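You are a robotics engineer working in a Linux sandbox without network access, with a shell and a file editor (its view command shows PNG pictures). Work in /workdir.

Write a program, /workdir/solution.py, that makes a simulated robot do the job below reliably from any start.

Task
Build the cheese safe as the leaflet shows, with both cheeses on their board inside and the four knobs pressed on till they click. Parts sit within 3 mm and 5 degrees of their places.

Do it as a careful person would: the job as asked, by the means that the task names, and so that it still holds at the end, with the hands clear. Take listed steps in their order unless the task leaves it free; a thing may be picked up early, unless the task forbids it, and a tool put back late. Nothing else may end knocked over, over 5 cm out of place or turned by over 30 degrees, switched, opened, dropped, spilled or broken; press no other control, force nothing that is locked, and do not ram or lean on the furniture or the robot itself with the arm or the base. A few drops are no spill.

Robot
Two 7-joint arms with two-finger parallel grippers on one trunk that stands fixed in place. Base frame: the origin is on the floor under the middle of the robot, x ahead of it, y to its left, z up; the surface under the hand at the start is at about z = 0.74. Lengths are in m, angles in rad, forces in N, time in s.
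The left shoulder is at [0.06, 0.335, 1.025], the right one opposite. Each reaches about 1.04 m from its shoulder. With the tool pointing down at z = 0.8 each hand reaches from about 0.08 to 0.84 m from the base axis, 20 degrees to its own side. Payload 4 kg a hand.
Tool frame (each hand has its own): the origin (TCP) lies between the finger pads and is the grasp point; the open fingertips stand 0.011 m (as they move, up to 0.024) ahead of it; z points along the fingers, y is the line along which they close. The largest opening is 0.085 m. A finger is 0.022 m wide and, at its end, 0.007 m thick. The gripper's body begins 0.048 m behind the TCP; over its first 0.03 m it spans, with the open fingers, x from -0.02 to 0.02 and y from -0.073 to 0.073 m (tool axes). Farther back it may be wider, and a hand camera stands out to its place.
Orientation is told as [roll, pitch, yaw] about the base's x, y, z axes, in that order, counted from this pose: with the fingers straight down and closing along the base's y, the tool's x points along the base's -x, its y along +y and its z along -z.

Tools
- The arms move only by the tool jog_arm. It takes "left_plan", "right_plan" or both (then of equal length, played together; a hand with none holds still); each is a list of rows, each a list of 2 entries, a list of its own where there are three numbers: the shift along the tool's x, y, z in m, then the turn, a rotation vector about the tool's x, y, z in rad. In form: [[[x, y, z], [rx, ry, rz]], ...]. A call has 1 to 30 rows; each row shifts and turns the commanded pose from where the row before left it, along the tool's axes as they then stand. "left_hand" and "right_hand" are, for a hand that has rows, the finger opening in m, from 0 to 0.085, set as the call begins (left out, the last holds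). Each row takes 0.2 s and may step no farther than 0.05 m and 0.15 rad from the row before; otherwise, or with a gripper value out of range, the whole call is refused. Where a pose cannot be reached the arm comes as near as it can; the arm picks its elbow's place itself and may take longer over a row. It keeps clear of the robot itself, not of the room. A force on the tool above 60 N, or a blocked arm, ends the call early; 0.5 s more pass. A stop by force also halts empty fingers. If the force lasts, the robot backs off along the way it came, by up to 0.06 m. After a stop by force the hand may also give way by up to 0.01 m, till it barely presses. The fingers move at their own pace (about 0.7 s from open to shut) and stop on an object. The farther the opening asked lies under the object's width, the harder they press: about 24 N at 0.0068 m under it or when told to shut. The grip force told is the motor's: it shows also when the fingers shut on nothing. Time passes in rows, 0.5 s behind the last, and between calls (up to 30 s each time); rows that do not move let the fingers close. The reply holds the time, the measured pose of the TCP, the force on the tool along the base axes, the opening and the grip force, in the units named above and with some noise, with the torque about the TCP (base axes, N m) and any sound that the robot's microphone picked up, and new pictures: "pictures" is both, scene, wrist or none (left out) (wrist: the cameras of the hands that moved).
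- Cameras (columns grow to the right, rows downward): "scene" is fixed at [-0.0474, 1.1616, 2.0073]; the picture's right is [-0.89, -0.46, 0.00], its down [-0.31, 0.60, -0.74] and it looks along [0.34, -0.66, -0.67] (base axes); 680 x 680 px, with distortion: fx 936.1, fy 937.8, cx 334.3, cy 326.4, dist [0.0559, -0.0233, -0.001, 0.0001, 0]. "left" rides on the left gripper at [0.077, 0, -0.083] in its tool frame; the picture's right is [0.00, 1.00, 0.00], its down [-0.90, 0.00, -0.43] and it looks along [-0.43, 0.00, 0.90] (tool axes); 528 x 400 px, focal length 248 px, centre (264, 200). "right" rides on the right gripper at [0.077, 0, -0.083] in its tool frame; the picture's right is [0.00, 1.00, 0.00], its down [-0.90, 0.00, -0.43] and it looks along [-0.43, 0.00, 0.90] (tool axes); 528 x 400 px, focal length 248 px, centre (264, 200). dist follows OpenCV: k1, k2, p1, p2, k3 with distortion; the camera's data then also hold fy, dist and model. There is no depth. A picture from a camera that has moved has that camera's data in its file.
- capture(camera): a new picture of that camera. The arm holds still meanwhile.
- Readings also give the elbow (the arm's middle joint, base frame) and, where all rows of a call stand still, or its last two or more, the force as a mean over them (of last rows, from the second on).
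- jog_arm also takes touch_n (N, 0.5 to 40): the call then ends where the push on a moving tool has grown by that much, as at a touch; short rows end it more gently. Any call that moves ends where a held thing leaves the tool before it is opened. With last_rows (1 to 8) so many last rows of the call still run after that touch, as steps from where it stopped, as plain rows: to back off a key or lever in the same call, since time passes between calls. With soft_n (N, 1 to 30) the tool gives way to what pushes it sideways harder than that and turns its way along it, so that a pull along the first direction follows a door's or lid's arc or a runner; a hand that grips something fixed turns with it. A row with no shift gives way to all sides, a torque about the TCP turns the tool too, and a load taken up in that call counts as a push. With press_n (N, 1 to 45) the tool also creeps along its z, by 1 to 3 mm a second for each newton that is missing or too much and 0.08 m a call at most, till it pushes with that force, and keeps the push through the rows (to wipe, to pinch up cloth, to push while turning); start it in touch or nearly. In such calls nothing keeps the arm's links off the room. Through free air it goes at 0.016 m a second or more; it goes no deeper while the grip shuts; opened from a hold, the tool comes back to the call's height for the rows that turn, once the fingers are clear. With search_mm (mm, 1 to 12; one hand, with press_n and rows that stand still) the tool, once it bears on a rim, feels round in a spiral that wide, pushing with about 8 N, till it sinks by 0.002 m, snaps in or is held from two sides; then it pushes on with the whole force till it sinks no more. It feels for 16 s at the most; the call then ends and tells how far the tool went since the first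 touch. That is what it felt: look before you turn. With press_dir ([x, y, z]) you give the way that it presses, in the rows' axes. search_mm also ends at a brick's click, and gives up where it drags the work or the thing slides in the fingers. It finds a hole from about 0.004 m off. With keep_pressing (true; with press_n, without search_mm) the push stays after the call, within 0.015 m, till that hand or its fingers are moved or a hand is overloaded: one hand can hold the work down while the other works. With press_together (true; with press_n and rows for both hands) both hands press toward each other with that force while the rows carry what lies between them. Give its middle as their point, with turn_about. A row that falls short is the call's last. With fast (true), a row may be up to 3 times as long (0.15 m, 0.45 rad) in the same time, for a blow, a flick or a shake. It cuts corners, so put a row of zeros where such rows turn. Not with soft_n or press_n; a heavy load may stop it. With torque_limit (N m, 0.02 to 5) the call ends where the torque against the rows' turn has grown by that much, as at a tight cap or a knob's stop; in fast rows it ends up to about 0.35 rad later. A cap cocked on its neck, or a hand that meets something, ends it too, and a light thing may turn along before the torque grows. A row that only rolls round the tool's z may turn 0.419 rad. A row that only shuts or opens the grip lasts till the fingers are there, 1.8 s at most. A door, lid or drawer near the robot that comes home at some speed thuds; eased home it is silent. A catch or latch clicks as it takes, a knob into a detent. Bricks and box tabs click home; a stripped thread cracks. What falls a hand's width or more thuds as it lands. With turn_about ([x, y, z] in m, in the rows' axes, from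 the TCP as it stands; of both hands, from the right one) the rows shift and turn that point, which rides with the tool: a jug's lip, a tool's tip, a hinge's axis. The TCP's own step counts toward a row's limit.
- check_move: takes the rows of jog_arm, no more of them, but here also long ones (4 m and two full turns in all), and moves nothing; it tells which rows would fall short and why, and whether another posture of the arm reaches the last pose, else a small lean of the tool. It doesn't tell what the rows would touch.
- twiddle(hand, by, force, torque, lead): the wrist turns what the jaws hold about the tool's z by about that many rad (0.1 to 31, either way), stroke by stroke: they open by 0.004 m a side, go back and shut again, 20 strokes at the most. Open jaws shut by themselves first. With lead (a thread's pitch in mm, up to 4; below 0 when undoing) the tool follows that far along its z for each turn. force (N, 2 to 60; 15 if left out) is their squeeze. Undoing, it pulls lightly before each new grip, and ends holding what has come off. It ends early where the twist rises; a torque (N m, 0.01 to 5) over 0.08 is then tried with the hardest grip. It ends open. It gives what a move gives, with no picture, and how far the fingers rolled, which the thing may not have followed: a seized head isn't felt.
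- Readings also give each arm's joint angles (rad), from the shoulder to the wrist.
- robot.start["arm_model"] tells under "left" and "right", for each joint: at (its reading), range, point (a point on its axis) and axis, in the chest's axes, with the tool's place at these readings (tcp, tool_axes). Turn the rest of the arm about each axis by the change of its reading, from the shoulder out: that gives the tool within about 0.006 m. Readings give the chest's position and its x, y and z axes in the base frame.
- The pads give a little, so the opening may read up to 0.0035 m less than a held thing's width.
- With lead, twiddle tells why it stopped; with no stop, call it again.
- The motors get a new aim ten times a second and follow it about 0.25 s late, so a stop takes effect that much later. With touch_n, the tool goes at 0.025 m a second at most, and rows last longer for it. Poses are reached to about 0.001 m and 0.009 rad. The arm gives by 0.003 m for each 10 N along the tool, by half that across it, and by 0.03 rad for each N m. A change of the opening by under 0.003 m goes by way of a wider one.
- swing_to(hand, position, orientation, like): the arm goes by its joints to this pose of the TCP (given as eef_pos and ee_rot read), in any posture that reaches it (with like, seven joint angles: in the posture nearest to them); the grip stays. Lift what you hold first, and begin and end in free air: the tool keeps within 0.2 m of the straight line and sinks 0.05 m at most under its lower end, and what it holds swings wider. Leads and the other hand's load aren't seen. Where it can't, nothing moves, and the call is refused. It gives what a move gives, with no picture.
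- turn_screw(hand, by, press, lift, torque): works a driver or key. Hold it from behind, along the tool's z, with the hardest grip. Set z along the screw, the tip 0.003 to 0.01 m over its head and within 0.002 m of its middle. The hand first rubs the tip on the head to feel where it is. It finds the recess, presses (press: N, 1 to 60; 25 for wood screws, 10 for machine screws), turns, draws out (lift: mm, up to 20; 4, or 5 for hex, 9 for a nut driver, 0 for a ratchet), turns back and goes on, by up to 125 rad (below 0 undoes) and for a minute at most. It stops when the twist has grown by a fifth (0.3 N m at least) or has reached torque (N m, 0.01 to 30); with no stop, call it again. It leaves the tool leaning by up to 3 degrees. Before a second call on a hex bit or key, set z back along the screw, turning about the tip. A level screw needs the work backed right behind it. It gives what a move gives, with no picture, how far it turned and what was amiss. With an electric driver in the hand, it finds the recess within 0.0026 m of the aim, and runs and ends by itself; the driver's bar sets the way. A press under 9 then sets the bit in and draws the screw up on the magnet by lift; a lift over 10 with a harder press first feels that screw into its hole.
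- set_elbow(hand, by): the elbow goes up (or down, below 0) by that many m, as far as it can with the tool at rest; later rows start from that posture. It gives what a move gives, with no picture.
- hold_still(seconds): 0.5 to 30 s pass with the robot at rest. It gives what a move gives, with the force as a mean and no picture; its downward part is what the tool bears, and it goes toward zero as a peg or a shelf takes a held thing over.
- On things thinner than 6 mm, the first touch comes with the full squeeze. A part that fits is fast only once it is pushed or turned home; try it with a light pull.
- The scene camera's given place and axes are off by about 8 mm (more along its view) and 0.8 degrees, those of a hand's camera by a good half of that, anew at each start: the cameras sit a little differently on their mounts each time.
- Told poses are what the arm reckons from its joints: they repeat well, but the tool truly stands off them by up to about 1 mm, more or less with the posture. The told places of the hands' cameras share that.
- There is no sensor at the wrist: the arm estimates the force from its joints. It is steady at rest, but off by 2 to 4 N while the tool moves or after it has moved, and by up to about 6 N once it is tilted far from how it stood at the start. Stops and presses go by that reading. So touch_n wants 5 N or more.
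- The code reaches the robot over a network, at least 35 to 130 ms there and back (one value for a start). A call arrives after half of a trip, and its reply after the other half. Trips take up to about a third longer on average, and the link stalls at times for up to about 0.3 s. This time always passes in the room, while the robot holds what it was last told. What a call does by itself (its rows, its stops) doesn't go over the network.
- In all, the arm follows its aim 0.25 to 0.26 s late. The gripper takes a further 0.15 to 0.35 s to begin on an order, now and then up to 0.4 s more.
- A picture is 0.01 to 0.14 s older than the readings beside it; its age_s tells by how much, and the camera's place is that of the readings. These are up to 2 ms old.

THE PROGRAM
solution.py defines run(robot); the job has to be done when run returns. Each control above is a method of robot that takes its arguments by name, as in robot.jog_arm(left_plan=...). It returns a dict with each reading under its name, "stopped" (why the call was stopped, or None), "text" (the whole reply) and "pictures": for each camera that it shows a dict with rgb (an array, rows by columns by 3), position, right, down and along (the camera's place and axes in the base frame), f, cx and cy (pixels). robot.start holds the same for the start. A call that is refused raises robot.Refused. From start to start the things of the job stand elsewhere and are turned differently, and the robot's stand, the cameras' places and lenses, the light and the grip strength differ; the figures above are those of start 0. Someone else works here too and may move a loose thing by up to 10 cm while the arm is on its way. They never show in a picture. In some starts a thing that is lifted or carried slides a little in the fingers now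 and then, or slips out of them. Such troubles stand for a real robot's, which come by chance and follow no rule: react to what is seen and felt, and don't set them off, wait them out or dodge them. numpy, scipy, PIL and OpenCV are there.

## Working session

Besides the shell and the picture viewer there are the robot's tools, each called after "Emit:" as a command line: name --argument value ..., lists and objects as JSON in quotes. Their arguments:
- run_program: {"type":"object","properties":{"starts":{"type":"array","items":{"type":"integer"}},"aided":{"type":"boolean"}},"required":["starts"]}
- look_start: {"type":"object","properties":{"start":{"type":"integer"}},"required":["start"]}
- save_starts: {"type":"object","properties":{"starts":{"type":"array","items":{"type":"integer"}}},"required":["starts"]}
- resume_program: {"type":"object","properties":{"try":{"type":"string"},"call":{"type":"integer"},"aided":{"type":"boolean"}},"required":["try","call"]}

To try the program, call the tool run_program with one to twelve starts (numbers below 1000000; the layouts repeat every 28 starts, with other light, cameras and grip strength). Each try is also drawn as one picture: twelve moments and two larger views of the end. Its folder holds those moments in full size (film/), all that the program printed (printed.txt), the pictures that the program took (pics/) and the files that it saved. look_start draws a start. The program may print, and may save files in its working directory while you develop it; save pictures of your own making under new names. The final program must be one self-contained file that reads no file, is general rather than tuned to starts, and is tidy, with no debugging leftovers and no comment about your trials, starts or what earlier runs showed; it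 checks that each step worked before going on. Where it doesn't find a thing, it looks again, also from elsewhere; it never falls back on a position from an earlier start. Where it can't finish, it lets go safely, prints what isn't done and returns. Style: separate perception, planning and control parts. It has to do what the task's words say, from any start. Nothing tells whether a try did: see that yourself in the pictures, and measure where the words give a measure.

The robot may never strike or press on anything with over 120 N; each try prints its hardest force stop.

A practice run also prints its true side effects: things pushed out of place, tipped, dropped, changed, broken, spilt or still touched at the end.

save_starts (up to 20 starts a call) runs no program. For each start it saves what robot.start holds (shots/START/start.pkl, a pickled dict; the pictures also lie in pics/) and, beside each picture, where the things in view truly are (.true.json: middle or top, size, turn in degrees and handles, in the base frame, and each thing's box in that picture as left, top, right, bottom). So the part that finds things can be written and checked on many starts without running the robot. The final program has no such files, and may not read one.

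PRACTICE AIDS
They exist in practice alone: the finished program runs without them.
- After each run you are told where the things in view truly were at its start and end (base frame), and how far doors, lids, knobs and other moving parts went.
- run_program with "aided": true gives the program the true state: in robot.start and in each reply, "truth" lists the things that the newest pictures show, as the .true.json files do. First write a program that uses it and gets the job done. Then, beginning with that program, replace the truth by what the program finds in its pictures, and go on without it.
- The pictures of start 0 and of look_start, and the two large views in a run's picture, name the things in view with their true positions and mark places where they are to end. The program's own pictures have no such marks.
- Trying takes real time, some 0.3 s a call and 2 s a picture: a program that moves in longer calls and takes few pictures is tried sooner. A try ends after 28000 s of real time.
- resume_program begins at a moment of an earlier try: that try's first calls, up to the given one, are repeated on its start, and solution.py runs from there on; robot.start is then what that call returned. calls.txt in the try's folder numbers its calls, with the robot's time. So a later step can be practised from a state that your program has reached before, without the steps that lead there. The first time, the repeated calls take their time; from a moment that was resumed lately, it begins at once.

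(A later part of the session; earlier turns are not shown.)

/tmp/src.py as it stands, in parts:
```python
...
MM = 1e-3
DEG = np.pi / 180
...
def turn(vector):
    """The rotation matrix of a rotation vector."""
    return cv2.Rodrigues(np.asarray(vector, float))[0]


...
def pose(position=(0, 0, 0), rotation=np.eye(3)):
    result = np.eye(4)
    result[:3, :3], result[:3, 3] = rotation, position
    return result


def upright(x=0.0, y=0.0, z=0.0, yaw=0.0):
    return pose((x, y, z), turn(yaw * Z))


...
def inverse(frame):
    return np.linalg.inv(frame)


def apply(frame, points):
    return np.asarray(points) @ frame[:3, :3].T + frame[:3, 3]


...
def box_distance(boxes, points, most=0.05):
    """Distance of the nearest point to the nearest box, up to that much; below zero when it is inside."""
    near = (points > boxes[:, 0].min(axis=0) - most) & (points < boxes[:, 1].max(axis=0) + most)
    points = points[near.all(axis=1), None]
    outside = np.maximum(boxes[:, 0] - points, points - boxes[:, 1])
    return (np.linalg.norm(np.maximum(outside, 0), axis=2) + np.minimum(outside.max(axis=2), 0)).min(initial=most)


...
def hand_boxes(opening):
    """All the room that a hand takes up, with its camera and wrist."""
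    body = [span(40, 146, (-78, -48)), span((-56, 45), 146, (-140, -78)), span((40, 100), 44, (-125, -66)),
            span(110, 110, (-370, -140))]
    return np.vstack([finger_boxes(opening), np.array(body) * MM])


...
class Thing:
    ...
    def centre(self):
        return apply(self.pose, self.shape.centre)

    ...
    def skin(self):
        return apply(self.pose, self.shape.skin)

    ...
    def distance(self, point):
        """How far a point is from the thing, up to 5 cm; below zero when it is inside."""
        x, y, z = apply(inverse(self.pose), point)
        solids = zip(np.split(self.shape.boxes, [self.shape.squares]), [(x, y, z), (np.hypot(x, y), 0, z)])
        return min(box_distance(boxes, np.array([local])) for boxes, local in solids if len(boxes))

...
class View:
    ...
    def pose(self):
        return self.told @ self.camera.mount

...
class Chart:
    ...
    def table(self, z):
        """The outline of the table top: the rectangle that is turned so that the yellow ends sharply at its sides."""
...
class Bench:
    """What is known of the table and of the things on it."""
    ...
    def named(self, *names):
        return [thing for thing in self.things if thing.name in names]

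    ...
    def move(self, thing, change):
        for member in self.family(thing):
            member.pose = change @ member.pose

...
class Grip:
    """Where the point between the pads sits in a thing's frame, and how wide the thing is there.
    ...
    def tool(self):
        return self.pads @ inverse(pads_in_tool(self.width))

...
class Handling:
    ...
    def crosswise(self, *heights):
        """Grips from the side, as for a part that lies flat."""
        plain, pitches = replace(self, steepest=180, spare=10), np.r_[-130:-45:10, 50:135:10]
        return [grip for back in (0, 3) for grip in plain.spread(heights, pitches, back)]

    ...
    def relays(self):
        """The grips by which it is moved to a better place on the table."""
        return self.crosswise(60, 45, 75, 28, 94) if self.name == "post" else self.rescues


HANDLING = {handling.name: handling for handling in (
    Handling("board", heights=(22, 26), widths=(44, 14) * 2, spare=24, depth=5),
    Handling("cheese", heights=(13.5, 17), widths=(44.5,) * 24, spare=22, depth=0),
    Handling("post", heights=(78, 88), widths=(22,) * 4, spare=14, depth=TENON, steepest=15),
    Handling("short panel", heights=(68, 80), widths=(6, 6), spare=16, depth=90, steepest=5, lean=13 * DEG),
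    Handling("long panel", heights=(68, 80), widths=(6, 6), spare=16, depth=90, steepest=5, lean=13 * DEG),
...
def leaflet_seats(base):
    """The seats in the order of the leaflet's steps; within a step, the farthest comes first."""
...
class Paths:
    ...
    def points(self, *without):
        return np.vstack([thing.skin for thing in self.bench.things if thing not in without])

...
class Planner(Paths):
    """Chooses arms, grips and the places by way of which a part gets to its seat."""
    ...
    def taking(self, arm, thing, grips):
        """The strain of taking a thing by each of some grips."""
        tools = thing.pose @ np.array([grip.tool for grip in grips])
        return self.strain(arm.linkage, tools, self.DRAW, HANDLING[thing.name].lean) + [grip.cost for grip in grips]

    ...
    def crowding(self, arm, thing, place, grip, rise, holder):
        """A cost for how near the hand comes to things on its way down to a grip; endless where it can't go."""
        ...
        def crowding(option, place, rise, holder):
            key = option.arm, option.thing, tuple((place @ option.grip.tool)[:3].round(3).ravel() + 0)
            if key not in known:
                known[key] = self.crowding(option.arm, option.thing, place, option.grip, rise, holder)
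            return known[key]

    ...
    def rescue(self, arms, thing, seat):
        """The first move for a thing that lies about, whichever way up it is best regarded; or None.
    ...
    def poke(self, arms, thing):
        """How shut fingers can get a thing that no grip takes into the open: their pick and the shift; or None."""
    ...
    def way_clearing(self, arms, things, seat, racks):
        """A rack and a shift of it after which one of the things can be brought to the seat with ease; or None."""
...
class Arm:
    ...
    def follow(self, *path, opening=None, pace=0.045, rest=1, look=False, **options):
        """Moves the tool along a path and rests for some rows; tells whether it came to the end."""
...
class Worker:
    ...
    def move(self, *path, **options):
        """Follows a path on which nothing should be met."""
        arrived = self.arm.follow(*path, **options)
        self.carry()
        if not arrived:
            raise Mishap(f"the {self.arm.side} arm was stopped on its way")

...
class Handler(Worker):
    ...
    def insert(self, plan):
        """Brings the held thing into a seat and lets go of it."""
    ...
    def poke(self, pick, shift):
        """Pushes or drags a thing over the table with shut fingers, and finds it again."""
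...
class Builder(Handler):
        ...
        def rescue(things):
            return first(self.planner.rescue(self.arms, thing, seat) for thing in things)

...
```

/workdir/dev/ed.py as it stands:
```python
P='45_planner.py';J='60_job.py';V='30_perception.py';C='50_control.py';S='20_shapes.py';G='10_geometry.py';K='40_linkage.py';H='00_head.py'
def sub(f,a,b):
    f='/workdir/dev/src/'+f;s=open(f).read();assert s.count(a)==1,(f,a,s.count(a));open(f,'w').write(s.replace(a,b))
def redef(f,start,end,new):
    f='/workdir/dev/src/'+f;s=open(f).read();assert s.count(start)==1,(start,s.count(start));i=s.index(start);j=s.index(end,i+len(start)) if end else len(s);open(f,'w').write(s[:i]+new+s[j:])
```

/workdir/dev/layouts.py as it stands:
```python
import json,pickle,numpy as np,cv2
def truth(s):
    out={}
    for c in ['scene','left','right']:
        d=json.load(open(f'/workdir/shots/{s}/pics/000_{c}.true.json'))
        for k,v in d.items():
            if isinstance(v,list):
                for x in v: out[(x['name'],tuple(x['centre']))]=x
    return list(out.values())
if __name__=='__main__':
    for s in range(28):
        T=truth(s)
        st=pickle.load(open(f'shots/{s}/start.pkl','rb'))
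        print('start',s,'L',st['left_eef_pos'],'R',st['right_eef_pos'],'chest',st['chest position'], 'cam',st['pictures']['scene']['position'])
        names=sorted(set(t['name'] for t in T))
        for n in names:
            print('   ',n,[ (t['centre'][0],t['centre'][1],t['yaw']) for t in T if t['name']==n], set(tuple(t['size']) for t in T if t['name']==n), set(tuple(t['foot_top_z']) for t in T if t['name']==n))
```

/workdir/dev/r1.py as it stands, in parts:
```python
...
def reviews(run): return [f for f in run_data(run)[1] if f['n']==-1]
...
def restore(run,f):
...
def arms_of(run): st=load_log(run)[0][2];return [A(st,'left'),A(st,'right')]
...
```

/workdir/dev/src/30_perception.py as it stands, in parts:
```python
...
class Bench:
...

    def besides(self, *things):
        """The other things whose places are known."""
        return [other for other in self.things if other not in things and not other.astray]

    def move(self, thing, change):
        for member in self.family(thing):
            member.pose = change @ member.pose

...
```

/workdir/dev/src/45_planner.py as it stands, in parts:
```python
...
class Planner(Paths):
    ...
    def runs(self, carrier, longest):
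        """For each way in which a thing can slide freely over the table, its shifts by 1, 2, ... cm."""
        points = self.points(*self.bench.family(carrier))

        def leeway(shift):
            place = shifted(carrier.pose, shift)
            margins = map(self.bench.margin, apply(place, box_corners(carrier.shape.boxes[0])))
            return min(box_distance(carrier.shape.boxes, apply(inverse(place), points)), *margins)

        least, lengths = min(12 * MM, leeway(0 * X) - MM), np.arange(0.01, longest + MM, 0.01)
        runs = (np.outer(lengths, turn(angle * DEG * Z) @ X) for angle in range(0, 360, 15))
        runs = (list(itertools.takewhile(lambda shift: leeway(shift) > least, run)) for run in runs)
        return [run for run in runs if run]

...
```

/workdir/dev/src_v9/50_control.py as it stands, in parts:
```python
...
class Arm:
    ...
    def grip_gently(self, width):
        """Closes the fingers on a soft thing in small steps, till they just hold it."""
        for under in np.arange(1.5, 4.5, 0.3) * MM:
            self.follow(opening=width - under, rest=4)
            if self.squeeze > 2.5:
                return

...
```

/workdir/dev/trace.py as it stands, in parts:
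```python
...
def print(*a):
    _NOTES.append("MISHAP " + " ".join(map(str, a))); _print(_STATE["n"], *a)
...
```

```bash
cd /workdir/dev; cat > e1.py <<'E'
from ed import *
sub(V,'''    def besides(self, *things):''','''    def stack(self, thing):
        """A thing's family, and what has fallen onto it."""
        family = self.family(thing)
        feet = {other: other.skin[other.skin[:, 2].argmin()] for other in self.besides(*family) if other.fallen}
        return family + [other for other, foot in feet.items() if foot[2] > self.height + 8 * MM
                         and any(member.distance(foot) < 5 * MM for member in family)]

    def besides(self, *things):''')
sub(V,'''        for member in self.family(thing):
            member.pose = change @ member.pose''','''        for member in self.stack(thing):
            member.pose = change @ member.pose''')
sub(P,'''points = self.points(*self.bench.family(carrier))''','''points = self.points(*self.bench.stack(carrier))''')
sub(C,'''self.follow(opening=width - under, rest=4)''','''self.follow(opening=width - under, rest=7)''')
E
python e1.py; cat > r6.py <<'E'
from r1 import *
run='036_start218';R=reviews(run);print([f['ns'][0] for f in R])
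f=[f for f in R if f['ns'][0]>145][0]
B,views,T=restore(run,f);arms=arms_of(run);P=Planner(B)
ch=[t for t in B.named('cheese') if t.fallen][0];ch.astray=False;rack,=B.named('panel rack')
print(ch.centre,rack.centre,[t.name for t in B.stack(rack)])
B.move(rack,pose(np.array([-0.071,0.071,0])));print(ch.centre,rack.centre,[t.name for t in B.stack(rack)])
seats=leaflet_seats(B.named('base')[0]);seats[0].part=B.named('board')[0]
t0=time.time();print('rescue',P.rescue(arms,ch,seats[2]),time.time()-t0)
c=P.way_clearing(arms,[ch],seats[2],[rack]);print('clear',c and c[1],ch.centre,time.time()-t0)
c=P.poke(arms,ch);print('poke',c and c[1],time.time()-t0)
E
OMP_NUM_THREADS=1 python r6.py 2>&1 | cut -c1-200
```

```text
[48, 58, 83, 93, 115, 158, 170, 170, 205, 218, 226, 236, 250, 263, 275, 289]
[ 0.61906608 -0.34154393  0.78922417] [ 0.72877276 -0.34845519  0.75315873] ['panel rack', 'short panel', 'short panel', 'long panel', 'long panel']
[ 0.61906608 -0.34154393  0.78922417] [ 0.65777276 -0.27745519  0.75315873] ['panel rack', 'short panel', 'short panel', 'long panel', 'long panel', 'cheese']
rescue None 1.5433349609375
clear None [ 0.61906608 -0.34154393  0.78922417] 26.316150188446045
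poke None 32.049997329711914
```

```bash
cd /workdir/dev; cat > e1.py <<'E'
from ed import *
sub(P,'''        """The grips by which it is moved to a better place on the table."""
        return self.crosswise(60, 45, 75, 28, 94) if self.name == "post" else self.rescues
''','''        """The grips by which it is moved to a better place on the table; a cheese may go by its flat faces."""
        if self.name == "cheese":
            rims = itertools.product(np.arange(0, 360, 15) * DEG, (1, -1), (0, 9 * MM))
            faces = [upright(z=15 * MM, yaw=yaw) @ pose(back * Y, turn(np.pi / 2 * X) @ turn(way * np.pi / 2 * Z - np.pi / 2 * Z))
                     for yaw, way, back in rims]
            return self.rescues + [Grip(pads, 29.5 * MM, 40 * MM, 1) for pads in faces]
        return self.crosswise(60, 45, 75, 28, 94) if self.name == "post" else self.rescues
''')
E
python e1.py; python - <<'E'
import sys;sys.path.insert(0,'/workdir/dev')
from lib import *
for g in HANDLING['cheese'].relays[-96:-92]: print(g.pads.round(3))
E
OMP_NUM_THREADS=1 python r6.py 2>&1 | cut -c1-200
```

```text
[[ 1.     0.     0.     0.   ]
 [ 0.     0.    -1.     0.   ]
 [ 0.     1.     0.     0.015]
 [ 0.     0.     0.     1.   ]]
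[[ 1.     0.     0.     0.   ]
 [ 0.     0.    -1.     0.009]
 [ 0.     1.     0.     0.015]
 [ 0.     0.     0.     1.   ]]
[[-1.     0.     0.     0.   ]
 [-0.    -0.    -1.     0.   ]
 [-0.    -1.     0.     0.015]
 [ 0.     0.     0.     1.   ]]
[[-1.     0.     0.     0.   ]
 [-0.    -0.    -1.     0.009]
 [-0.    -1.     0.     0.015]
 [ 0.     0.     0.     1.   ]]
[48, 58, 83, 93, 115, 158, 170, 170, 205, 218, 226, 236, 250, 263, 275, 289]
[ 0.61906608 -0.34154393  0.78922417] [ 0.72877276 -0.34845519  0.75315873] ['panel rack', 'short panel', 'short panel', 'long panel', 'long panel']
[ 0.61906608 -0.34154393  0.78922417] [ 0.65777276 -0.27745519  0.75315873] ['panel rack', 'short panel', 'short panel', 'long panel', 'long panel', 'cheese']
rescue None 2.273897647857666
clear None [ 0.61906608 -0.34154393  0.78922417] 27.599711418151855
poke None 32.33637356758118
```

```bash
cd /workdir/dev; cat >> r6.py <<'E'
E
sed -i '/^t0=time/,$d' r6.py; cat >> r6.py <<'E'
print(ch.pose.round(3))
for t in B.family(rack): print(t.name,t.centre.round(3))
gs=HANDLING['cheese'].relays[-96:]
for arm in arms:
    c=P.taking(arm,ch,gs);print(arm.side,np.isfinite(c).sum())
    for i in np.argsort(c)[:16]:
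        g=gs[i];tool=ch.pose@g.tool
        near=min((box_distance(hand_boxes(g.opening),apply(inverse(tool),t.skin)),t.name) for t in B.things if t is not ch)
        print(round(c[i],2),tool[:3,2].round(2),tool[:3,3].round(3),P.crowding(arm,ch,ch.pose,g,P.DRAW,None),near)
E
OMP_NUM_THREADS=1 python r6.py 2>&1 | cut -c1-200 | tail -45
```

```text
[ 0.61906608 -0.34154393  0.78922417] [ 0.72877276 -0.34845519  0.75315873] ['panel rack', 'short panel', 'short panel', 'long panel', 'long panel']
[ 0.61906608 -0.34154393  0.78922417] [ 0.65777276 -0.27745519  0.75315873] ['panel rack', 'short panel', 'short panel', 'long panel', 'long panel', 'cheese']
[[-0.636  0.179  0.751  0.608]
 [ 0.772  0.131  0.623 -0.351]
 [ 0.014  0.975 -0.221  0.793]
 [ 0.     0.     0.     1.   ]]
panel rack [ 0.658 -0.277  0.753]
short panel [ 0.598 -0.277  0.793]
short panel [ 0.638 -0.277  0.793]
long panel [ 0.678 -0.278  0.793]
long panel [ 0.718 -0.278  0.793]
left 12
1.44 [ 0.16 -0.5  -0.85] [ 0.616 -0.33   0.808] inf (np.float64(-0.00619505792775386), 'short panel')
1.45 [ 0.16 -0.5  -0.85] [ 0.617 -0.335  0.801] inf (np.float64(-0.01219183455142923), 'short panel')
1.53 [ 0.16 -0.5  -0.85] [ 0.616 -0.33   0.808] inf (np.float64(-0.006195057927753971), 'short panel')
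1.54 [ 0.16 -0.5  -0.85] [ 0.617 -0.335  0.801] inf (np.float64(-0.01219183455142923), 'short panel')
1.73 [ 0.32 -0.64 -0.7 ] [ 0.612 -0.327  0.805] inf (np.float64(-0.01391114961327701), 'short panel')
1.73 [ 0.32 -0.64 -0.7 ] [ 0.615 -0.333  0.799] inf (np.float64(-0.022911149613277046), 'short panel')
1.82 [ 0.32 -0.64 -0.7 ] [ 0.615 -0.333  0.799] inf (np.float64(-0.016547928033530487), 'short panel')
1.82 [ 0.32 -0.64 -0.7 ] [ 0.612 -0.327  0.805] inf (np.float64(-0.012130875190504334), 'short panel')
2.2 [ 0.46 -0.73 -0.5 ] [ 0.609 -0.325  0.8  ] inf (np.float64(-0.018523755450914572), 'short panel')
2.2 [ 0.46 -0.73 -0.5 ] [ 0.613 -0.332  0.796] inf (np.float64(-0.027523755450914622), 'short panel')
2.28 [ 0.46 -0.73 -0.5 ] [ 0.613 -0.332  0.796] inf (np.float64(-0.027523755450914553), 'short panel')
2.28 [ 0.46 -0.73 -0.5 ] [ 0.609 -0.325  0.8  ] inf (np.float64(-0.018523755450914545), 'short panel')
inf [-0.18 -0.13 -0.98] [ 0.622 -0.34   0.802] inf (np.float64(-0.004104928419479115), 'short panel')
inf [-0.18 -0.13 -0.98] [ 0.623 -0.339  0.811] inf (np.float64(-0.0038950715805208987), 'short panel')
inf [-0.18 -0.13 -0.98] [ 0.622 -0.34   0.802] inf (np.float64(-0.0041049284194791015), 'short panel')
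inf [-0.18 -0.13 -0.98] [ 0.623 -0.339  0.811] inf (np.float64(-0.0038950715805209264), 'short panel')
right 26
1.16 [-0.18 -0.13 -0.98] [ 0.622 -0.34   0.802] inf (np.float64(-0.0041049284194791015), 'short panel')
1.16 [-0.18 -0.13 -0.98] [ 0.623 -0.339  0.811] inf (np.float64(-0.0038950715805209264), 'short panel')
1.2 [-0.18 -0.13 -0.98] [ 0.623 -0.339  0.811] inf (np.float64(-0.0038950715805208987), 'short panel')
1.2 [-0.18 -0.13 -0.98] [ 0.622 -0.34   0.802] inf (np.float64(-0.004104928419479115), 'short panel')
1.22 [-0.01 -0.33 -0.95] [ 0.619 -0.337  0.802] inf (np.float64(-0.004772363746463167), 'short panel')
1.22 [-0.01 -0.33 -0.95] [ 0.619 -0.334  0.81 ] inf (np.float64(-0.00436573783874699), 'short panel')
1.23 [-0.34  0.07 -0.94] [ 0.627 -0.343  0.81 ] inf (np.float64(-0.0038950715805207183), 'short panel')
1.23 [-0.34  0.07 -0.94] [ 0.624 -0.342  0.802] inf (np.float64(-0.0044831908764417505), 'long panel')
1.25 [-0.01 -0.33 -0.95] [ 0.619 -0.334  0.81 ] inf (np.float64(-0.00436573783874699), 'short panel')
1.25 [-0.01 -0.33 -0.95] [ 0.619 -0.337  0.802] inf (np.float64(-0.004772363746463056), 'short panel')
1.27 [-0.34  0.07 -0.94] [ 0.624 -0.342  0.802] inf (np.float64(-0.0044831908764418615), 'long panel')
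1.27 [-0.34  0.07 -0.94] [ 0.627 -0.343  0.81 ] inf (np.float64(-0.0038950715805208293), 'short panel')
1.41 [ 0.16 -0.5  -0.85] [ 0.617 -0.335  0.801] inf (np.float64(-0.01219183455142923), 'short panel')
1.41 [ 0.16 -0.5  -0.85] [ 0.616 -0.33   0.808] inf (np.float64(-0.00619505792775386), 'short panel')
1.45 [ 0.16 -0.5  -0.85] [ 0.616 -0.33   0.808] inf (np.float64(-0.006195057927753971), 'short panel')
1.45 [ 0.16 -0.5  -0.85] [ 0.617 -0.335  0.801] inf (np.float64(-0.01219183455142923), 'short panel')
```

```bash
cd /workdir/dev; cat > e1.py <<'E'
from ed import *
redef(P,'''        """The grips by which it is moved to a better place on the table; a cheese''','''        return self.crosswise(60, 45''','''        """The grips by which it is moved to a better place on the table."""
''')
E
python e1.py; diff src/45_planner.py src_v9/45_planner.py | head -30; python lint.py; awk 'length>120 {print FILENAME": "FNR}' src/*.py; OMP_NUM_THREADS=1 timeout 500 python k1.py "cheese knob" 5 0 7 19 22 2>&1 | head -12 | cut -c1-200; ./build.sh final; rm -rf src_v10; cp -r src src_v10
```

```text
75c75
<             return replace(self, spare=13).spread(self.heights, np.r_[-40:66:5, 70:175:10], 4.5) + self.grips
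---
>             return replace(self, spare=13).spread(self.heights, np.r_[-40:66:5, 70:135:10], 4.5) + self.grips
115d114
<     tries: int = 0
506,509c505,506
<         stages, halfway = [(np.eye(4), 0)] if relays > 0 and not racked else [], [thing.pose]
<         if thing.shape is CHEESE and tilt_of(thing.pose) > 150 * DEG:
<             halfway = [pose(rotation=CHEESE_ON_SIDE) @ upright(yaw=quarter * np.pi / 2) for quarter in range(4)]
<         for attitude, rest in stages + [(attitude, 1) for attitude in halfway if relays > 1 and thing.fallen]:
---
>         stages = [(np.eye(4), 0)] if relays > 0 and not racked else []
>         for attitude, rest in stages + ([(thing.pose, 1)] if relays > 1 and thing.fallen else []):
518,521c515
<         """The first move for a thing that lies about, whichever way up it is best regarded; or None.
< 
<         A cheese is left upside down only where it can't be turned over.
<         """
---
>         """The first move for a thing that lies about, whichever way up it is best regarded; or None."""
527,528d520
<             if plans and thing.shape is CHEESE:
<                 break
534c526
<         points = self.points(*self.bench.stack(carrier))
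---
>         points = self.points(*self.bench.family(carrier))
unused ['_']
undefined set()
2614 solution.py
```

```bash
cd /workdir/dev; sed -n 60,140p k1.py
```

```text
Planner.rescue=rescue
def lying(thing,rng):
    n=thing.name;yaw=turn(rng.uniform(0,6.3)*Z)
    tilt={'post':90,'short panel':90,'long panel':90,'knob':rng.choice([83,83,83,0]),'cheese':rng.choice([106,180])}.get(n,0)
    return yaw@turn(tilt*DEG*X)@turn((rng.integers(4)*np.pi/2 if n=='post' else 0)*Z)
def drop(J,thing,spot,rng):
    B=J.bench
    for i in range(300):
        R=lying(thing,rng);at=spot[:2]+rng.normal(size=2)*(.02+i*4e-4);P=pose((*at,0),R)@pose(-thing.shape.centre);P=shifted(P,(B.height-apply(P,thing.shape.skin)[:,2].min())*Z)
        pts=apply(P,thing.shape.skin)
        if B.margin(at)>.04 and all(box_distance(t.shape.boxes,apply(inverse(t.pose),pts))>MM and box_distance(thing.shape.boxes,apply(inverse(P),t.skin))>MM for t in B.things if t is not thing):
            thing.pose=P;thing.fallen=tilt_of(P)>.2;thing.holder=None;return
def trial(layout,seed,names,rate=1):
    rng=np.random.default_rng(seed);R=Fake(layout);J=R.job=Builder(R);B=bench_of(layout);J.bench=J.planner.bench=B
    if len(B.named('knob'))<4:
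        k=Thing('knob',KNOB,np.eye(4));B.things.append(k)
        while True:
            drop(J,k,np.array([.55,0.]),rng)
            if not k.fallen: break
    J.seats=leaflet_seats(B.named('base')[0]);results=[]
    G['print']=lambda *a:R.note(' '.join(map(str,a)))
    for seat in J.seats:
        R.notes=[];t0=time.time();steps=[];saved=[(t,t.pose.copy(),t.holder) for t in B.things]
        try:
            if seat is J.seats[1]: J.bring_nearer(seat.carrier)
            plan=J.choose(seat);saved=[(t,t.pose.copy(),t.holder) for t in B.things];th=plan.thing;dropped=seat.name in names and rng.random()<rate
            if dropped:
                u=rng.random();drop(J,th,th.centre*(1-u)+seat.goal[:3,3]*u,rng);where=f'{th.centre[:2].round(2)} yaw {np.degrees(np.arctan2(th.pose[1,2],th.pose[0,2])):.0f} t{tilt_of(th.pose)/DEG:.0f}';keep=[(t.name,t.pose.copy()) for t in B.things]
                J.look_round(th,th.centre)
            if dropped or not names:
                others=[t for t in J.loose_parts(seat.name) if t is not th];J.loose_parts=lambda name,f=Builder.loose_parts:[t for t in f(J,name) if not dropped or t not in others]
                for _ in range(5):
                    try: J.fill(seat);steps.append('+')
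                    except Mishap as m: steps.append(str(m));J.load=None;review(B,[]);J.take_stock()
                    if seat.done or 'can be brought' in steps[-1]: break
                del J.loose_parts
                if not seat.done or R.notes or os.environ.get('V'): print(layout,seed,seat.name,where if dropped else '','OK' if seat.done else 'FAIL',steps,R.notes,f'{time.time()-t0:.0f}s',flush=True)
                if not seat.done and dropped: pickle.dump((layout,keep,[t.holder and B.things.index(t.holder) for t in B.things],B.things.index(th),J.seats.index(seat),B.outline),open(f'/tmp/fail/{layout}_{seed}_{J.seats.index(seat)}.pkl','wb'))
                results.append((seat.name,seat.done,len(steps)))
        except Exception: print(layout,seed,seat.name,traceback.format_exc()[-700:]);return results
        if not seat.done:
            for t,p,h in saved: t.pose,t.holder=p,h
            th.pose,th.holder,th.fallen,seat.part,seat.done=seat.goal,seat.carrier,False,th,True
    return results
if __name__=='__main__':
    names=[n for n in sys.argv[1].split(',') if n];out=[]
    for s in map(int,sys.argv[3:]): out+=trial(s,int(sys.argv[2])*100+s,names)
    for n in PARTS:
        r=[x for x in out if x[0]==n]
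        if r: print(n,sum(x[1] for x in r),'/',len(r),'steps',np.bincount([x[2] for x in r if x[1]]))
```

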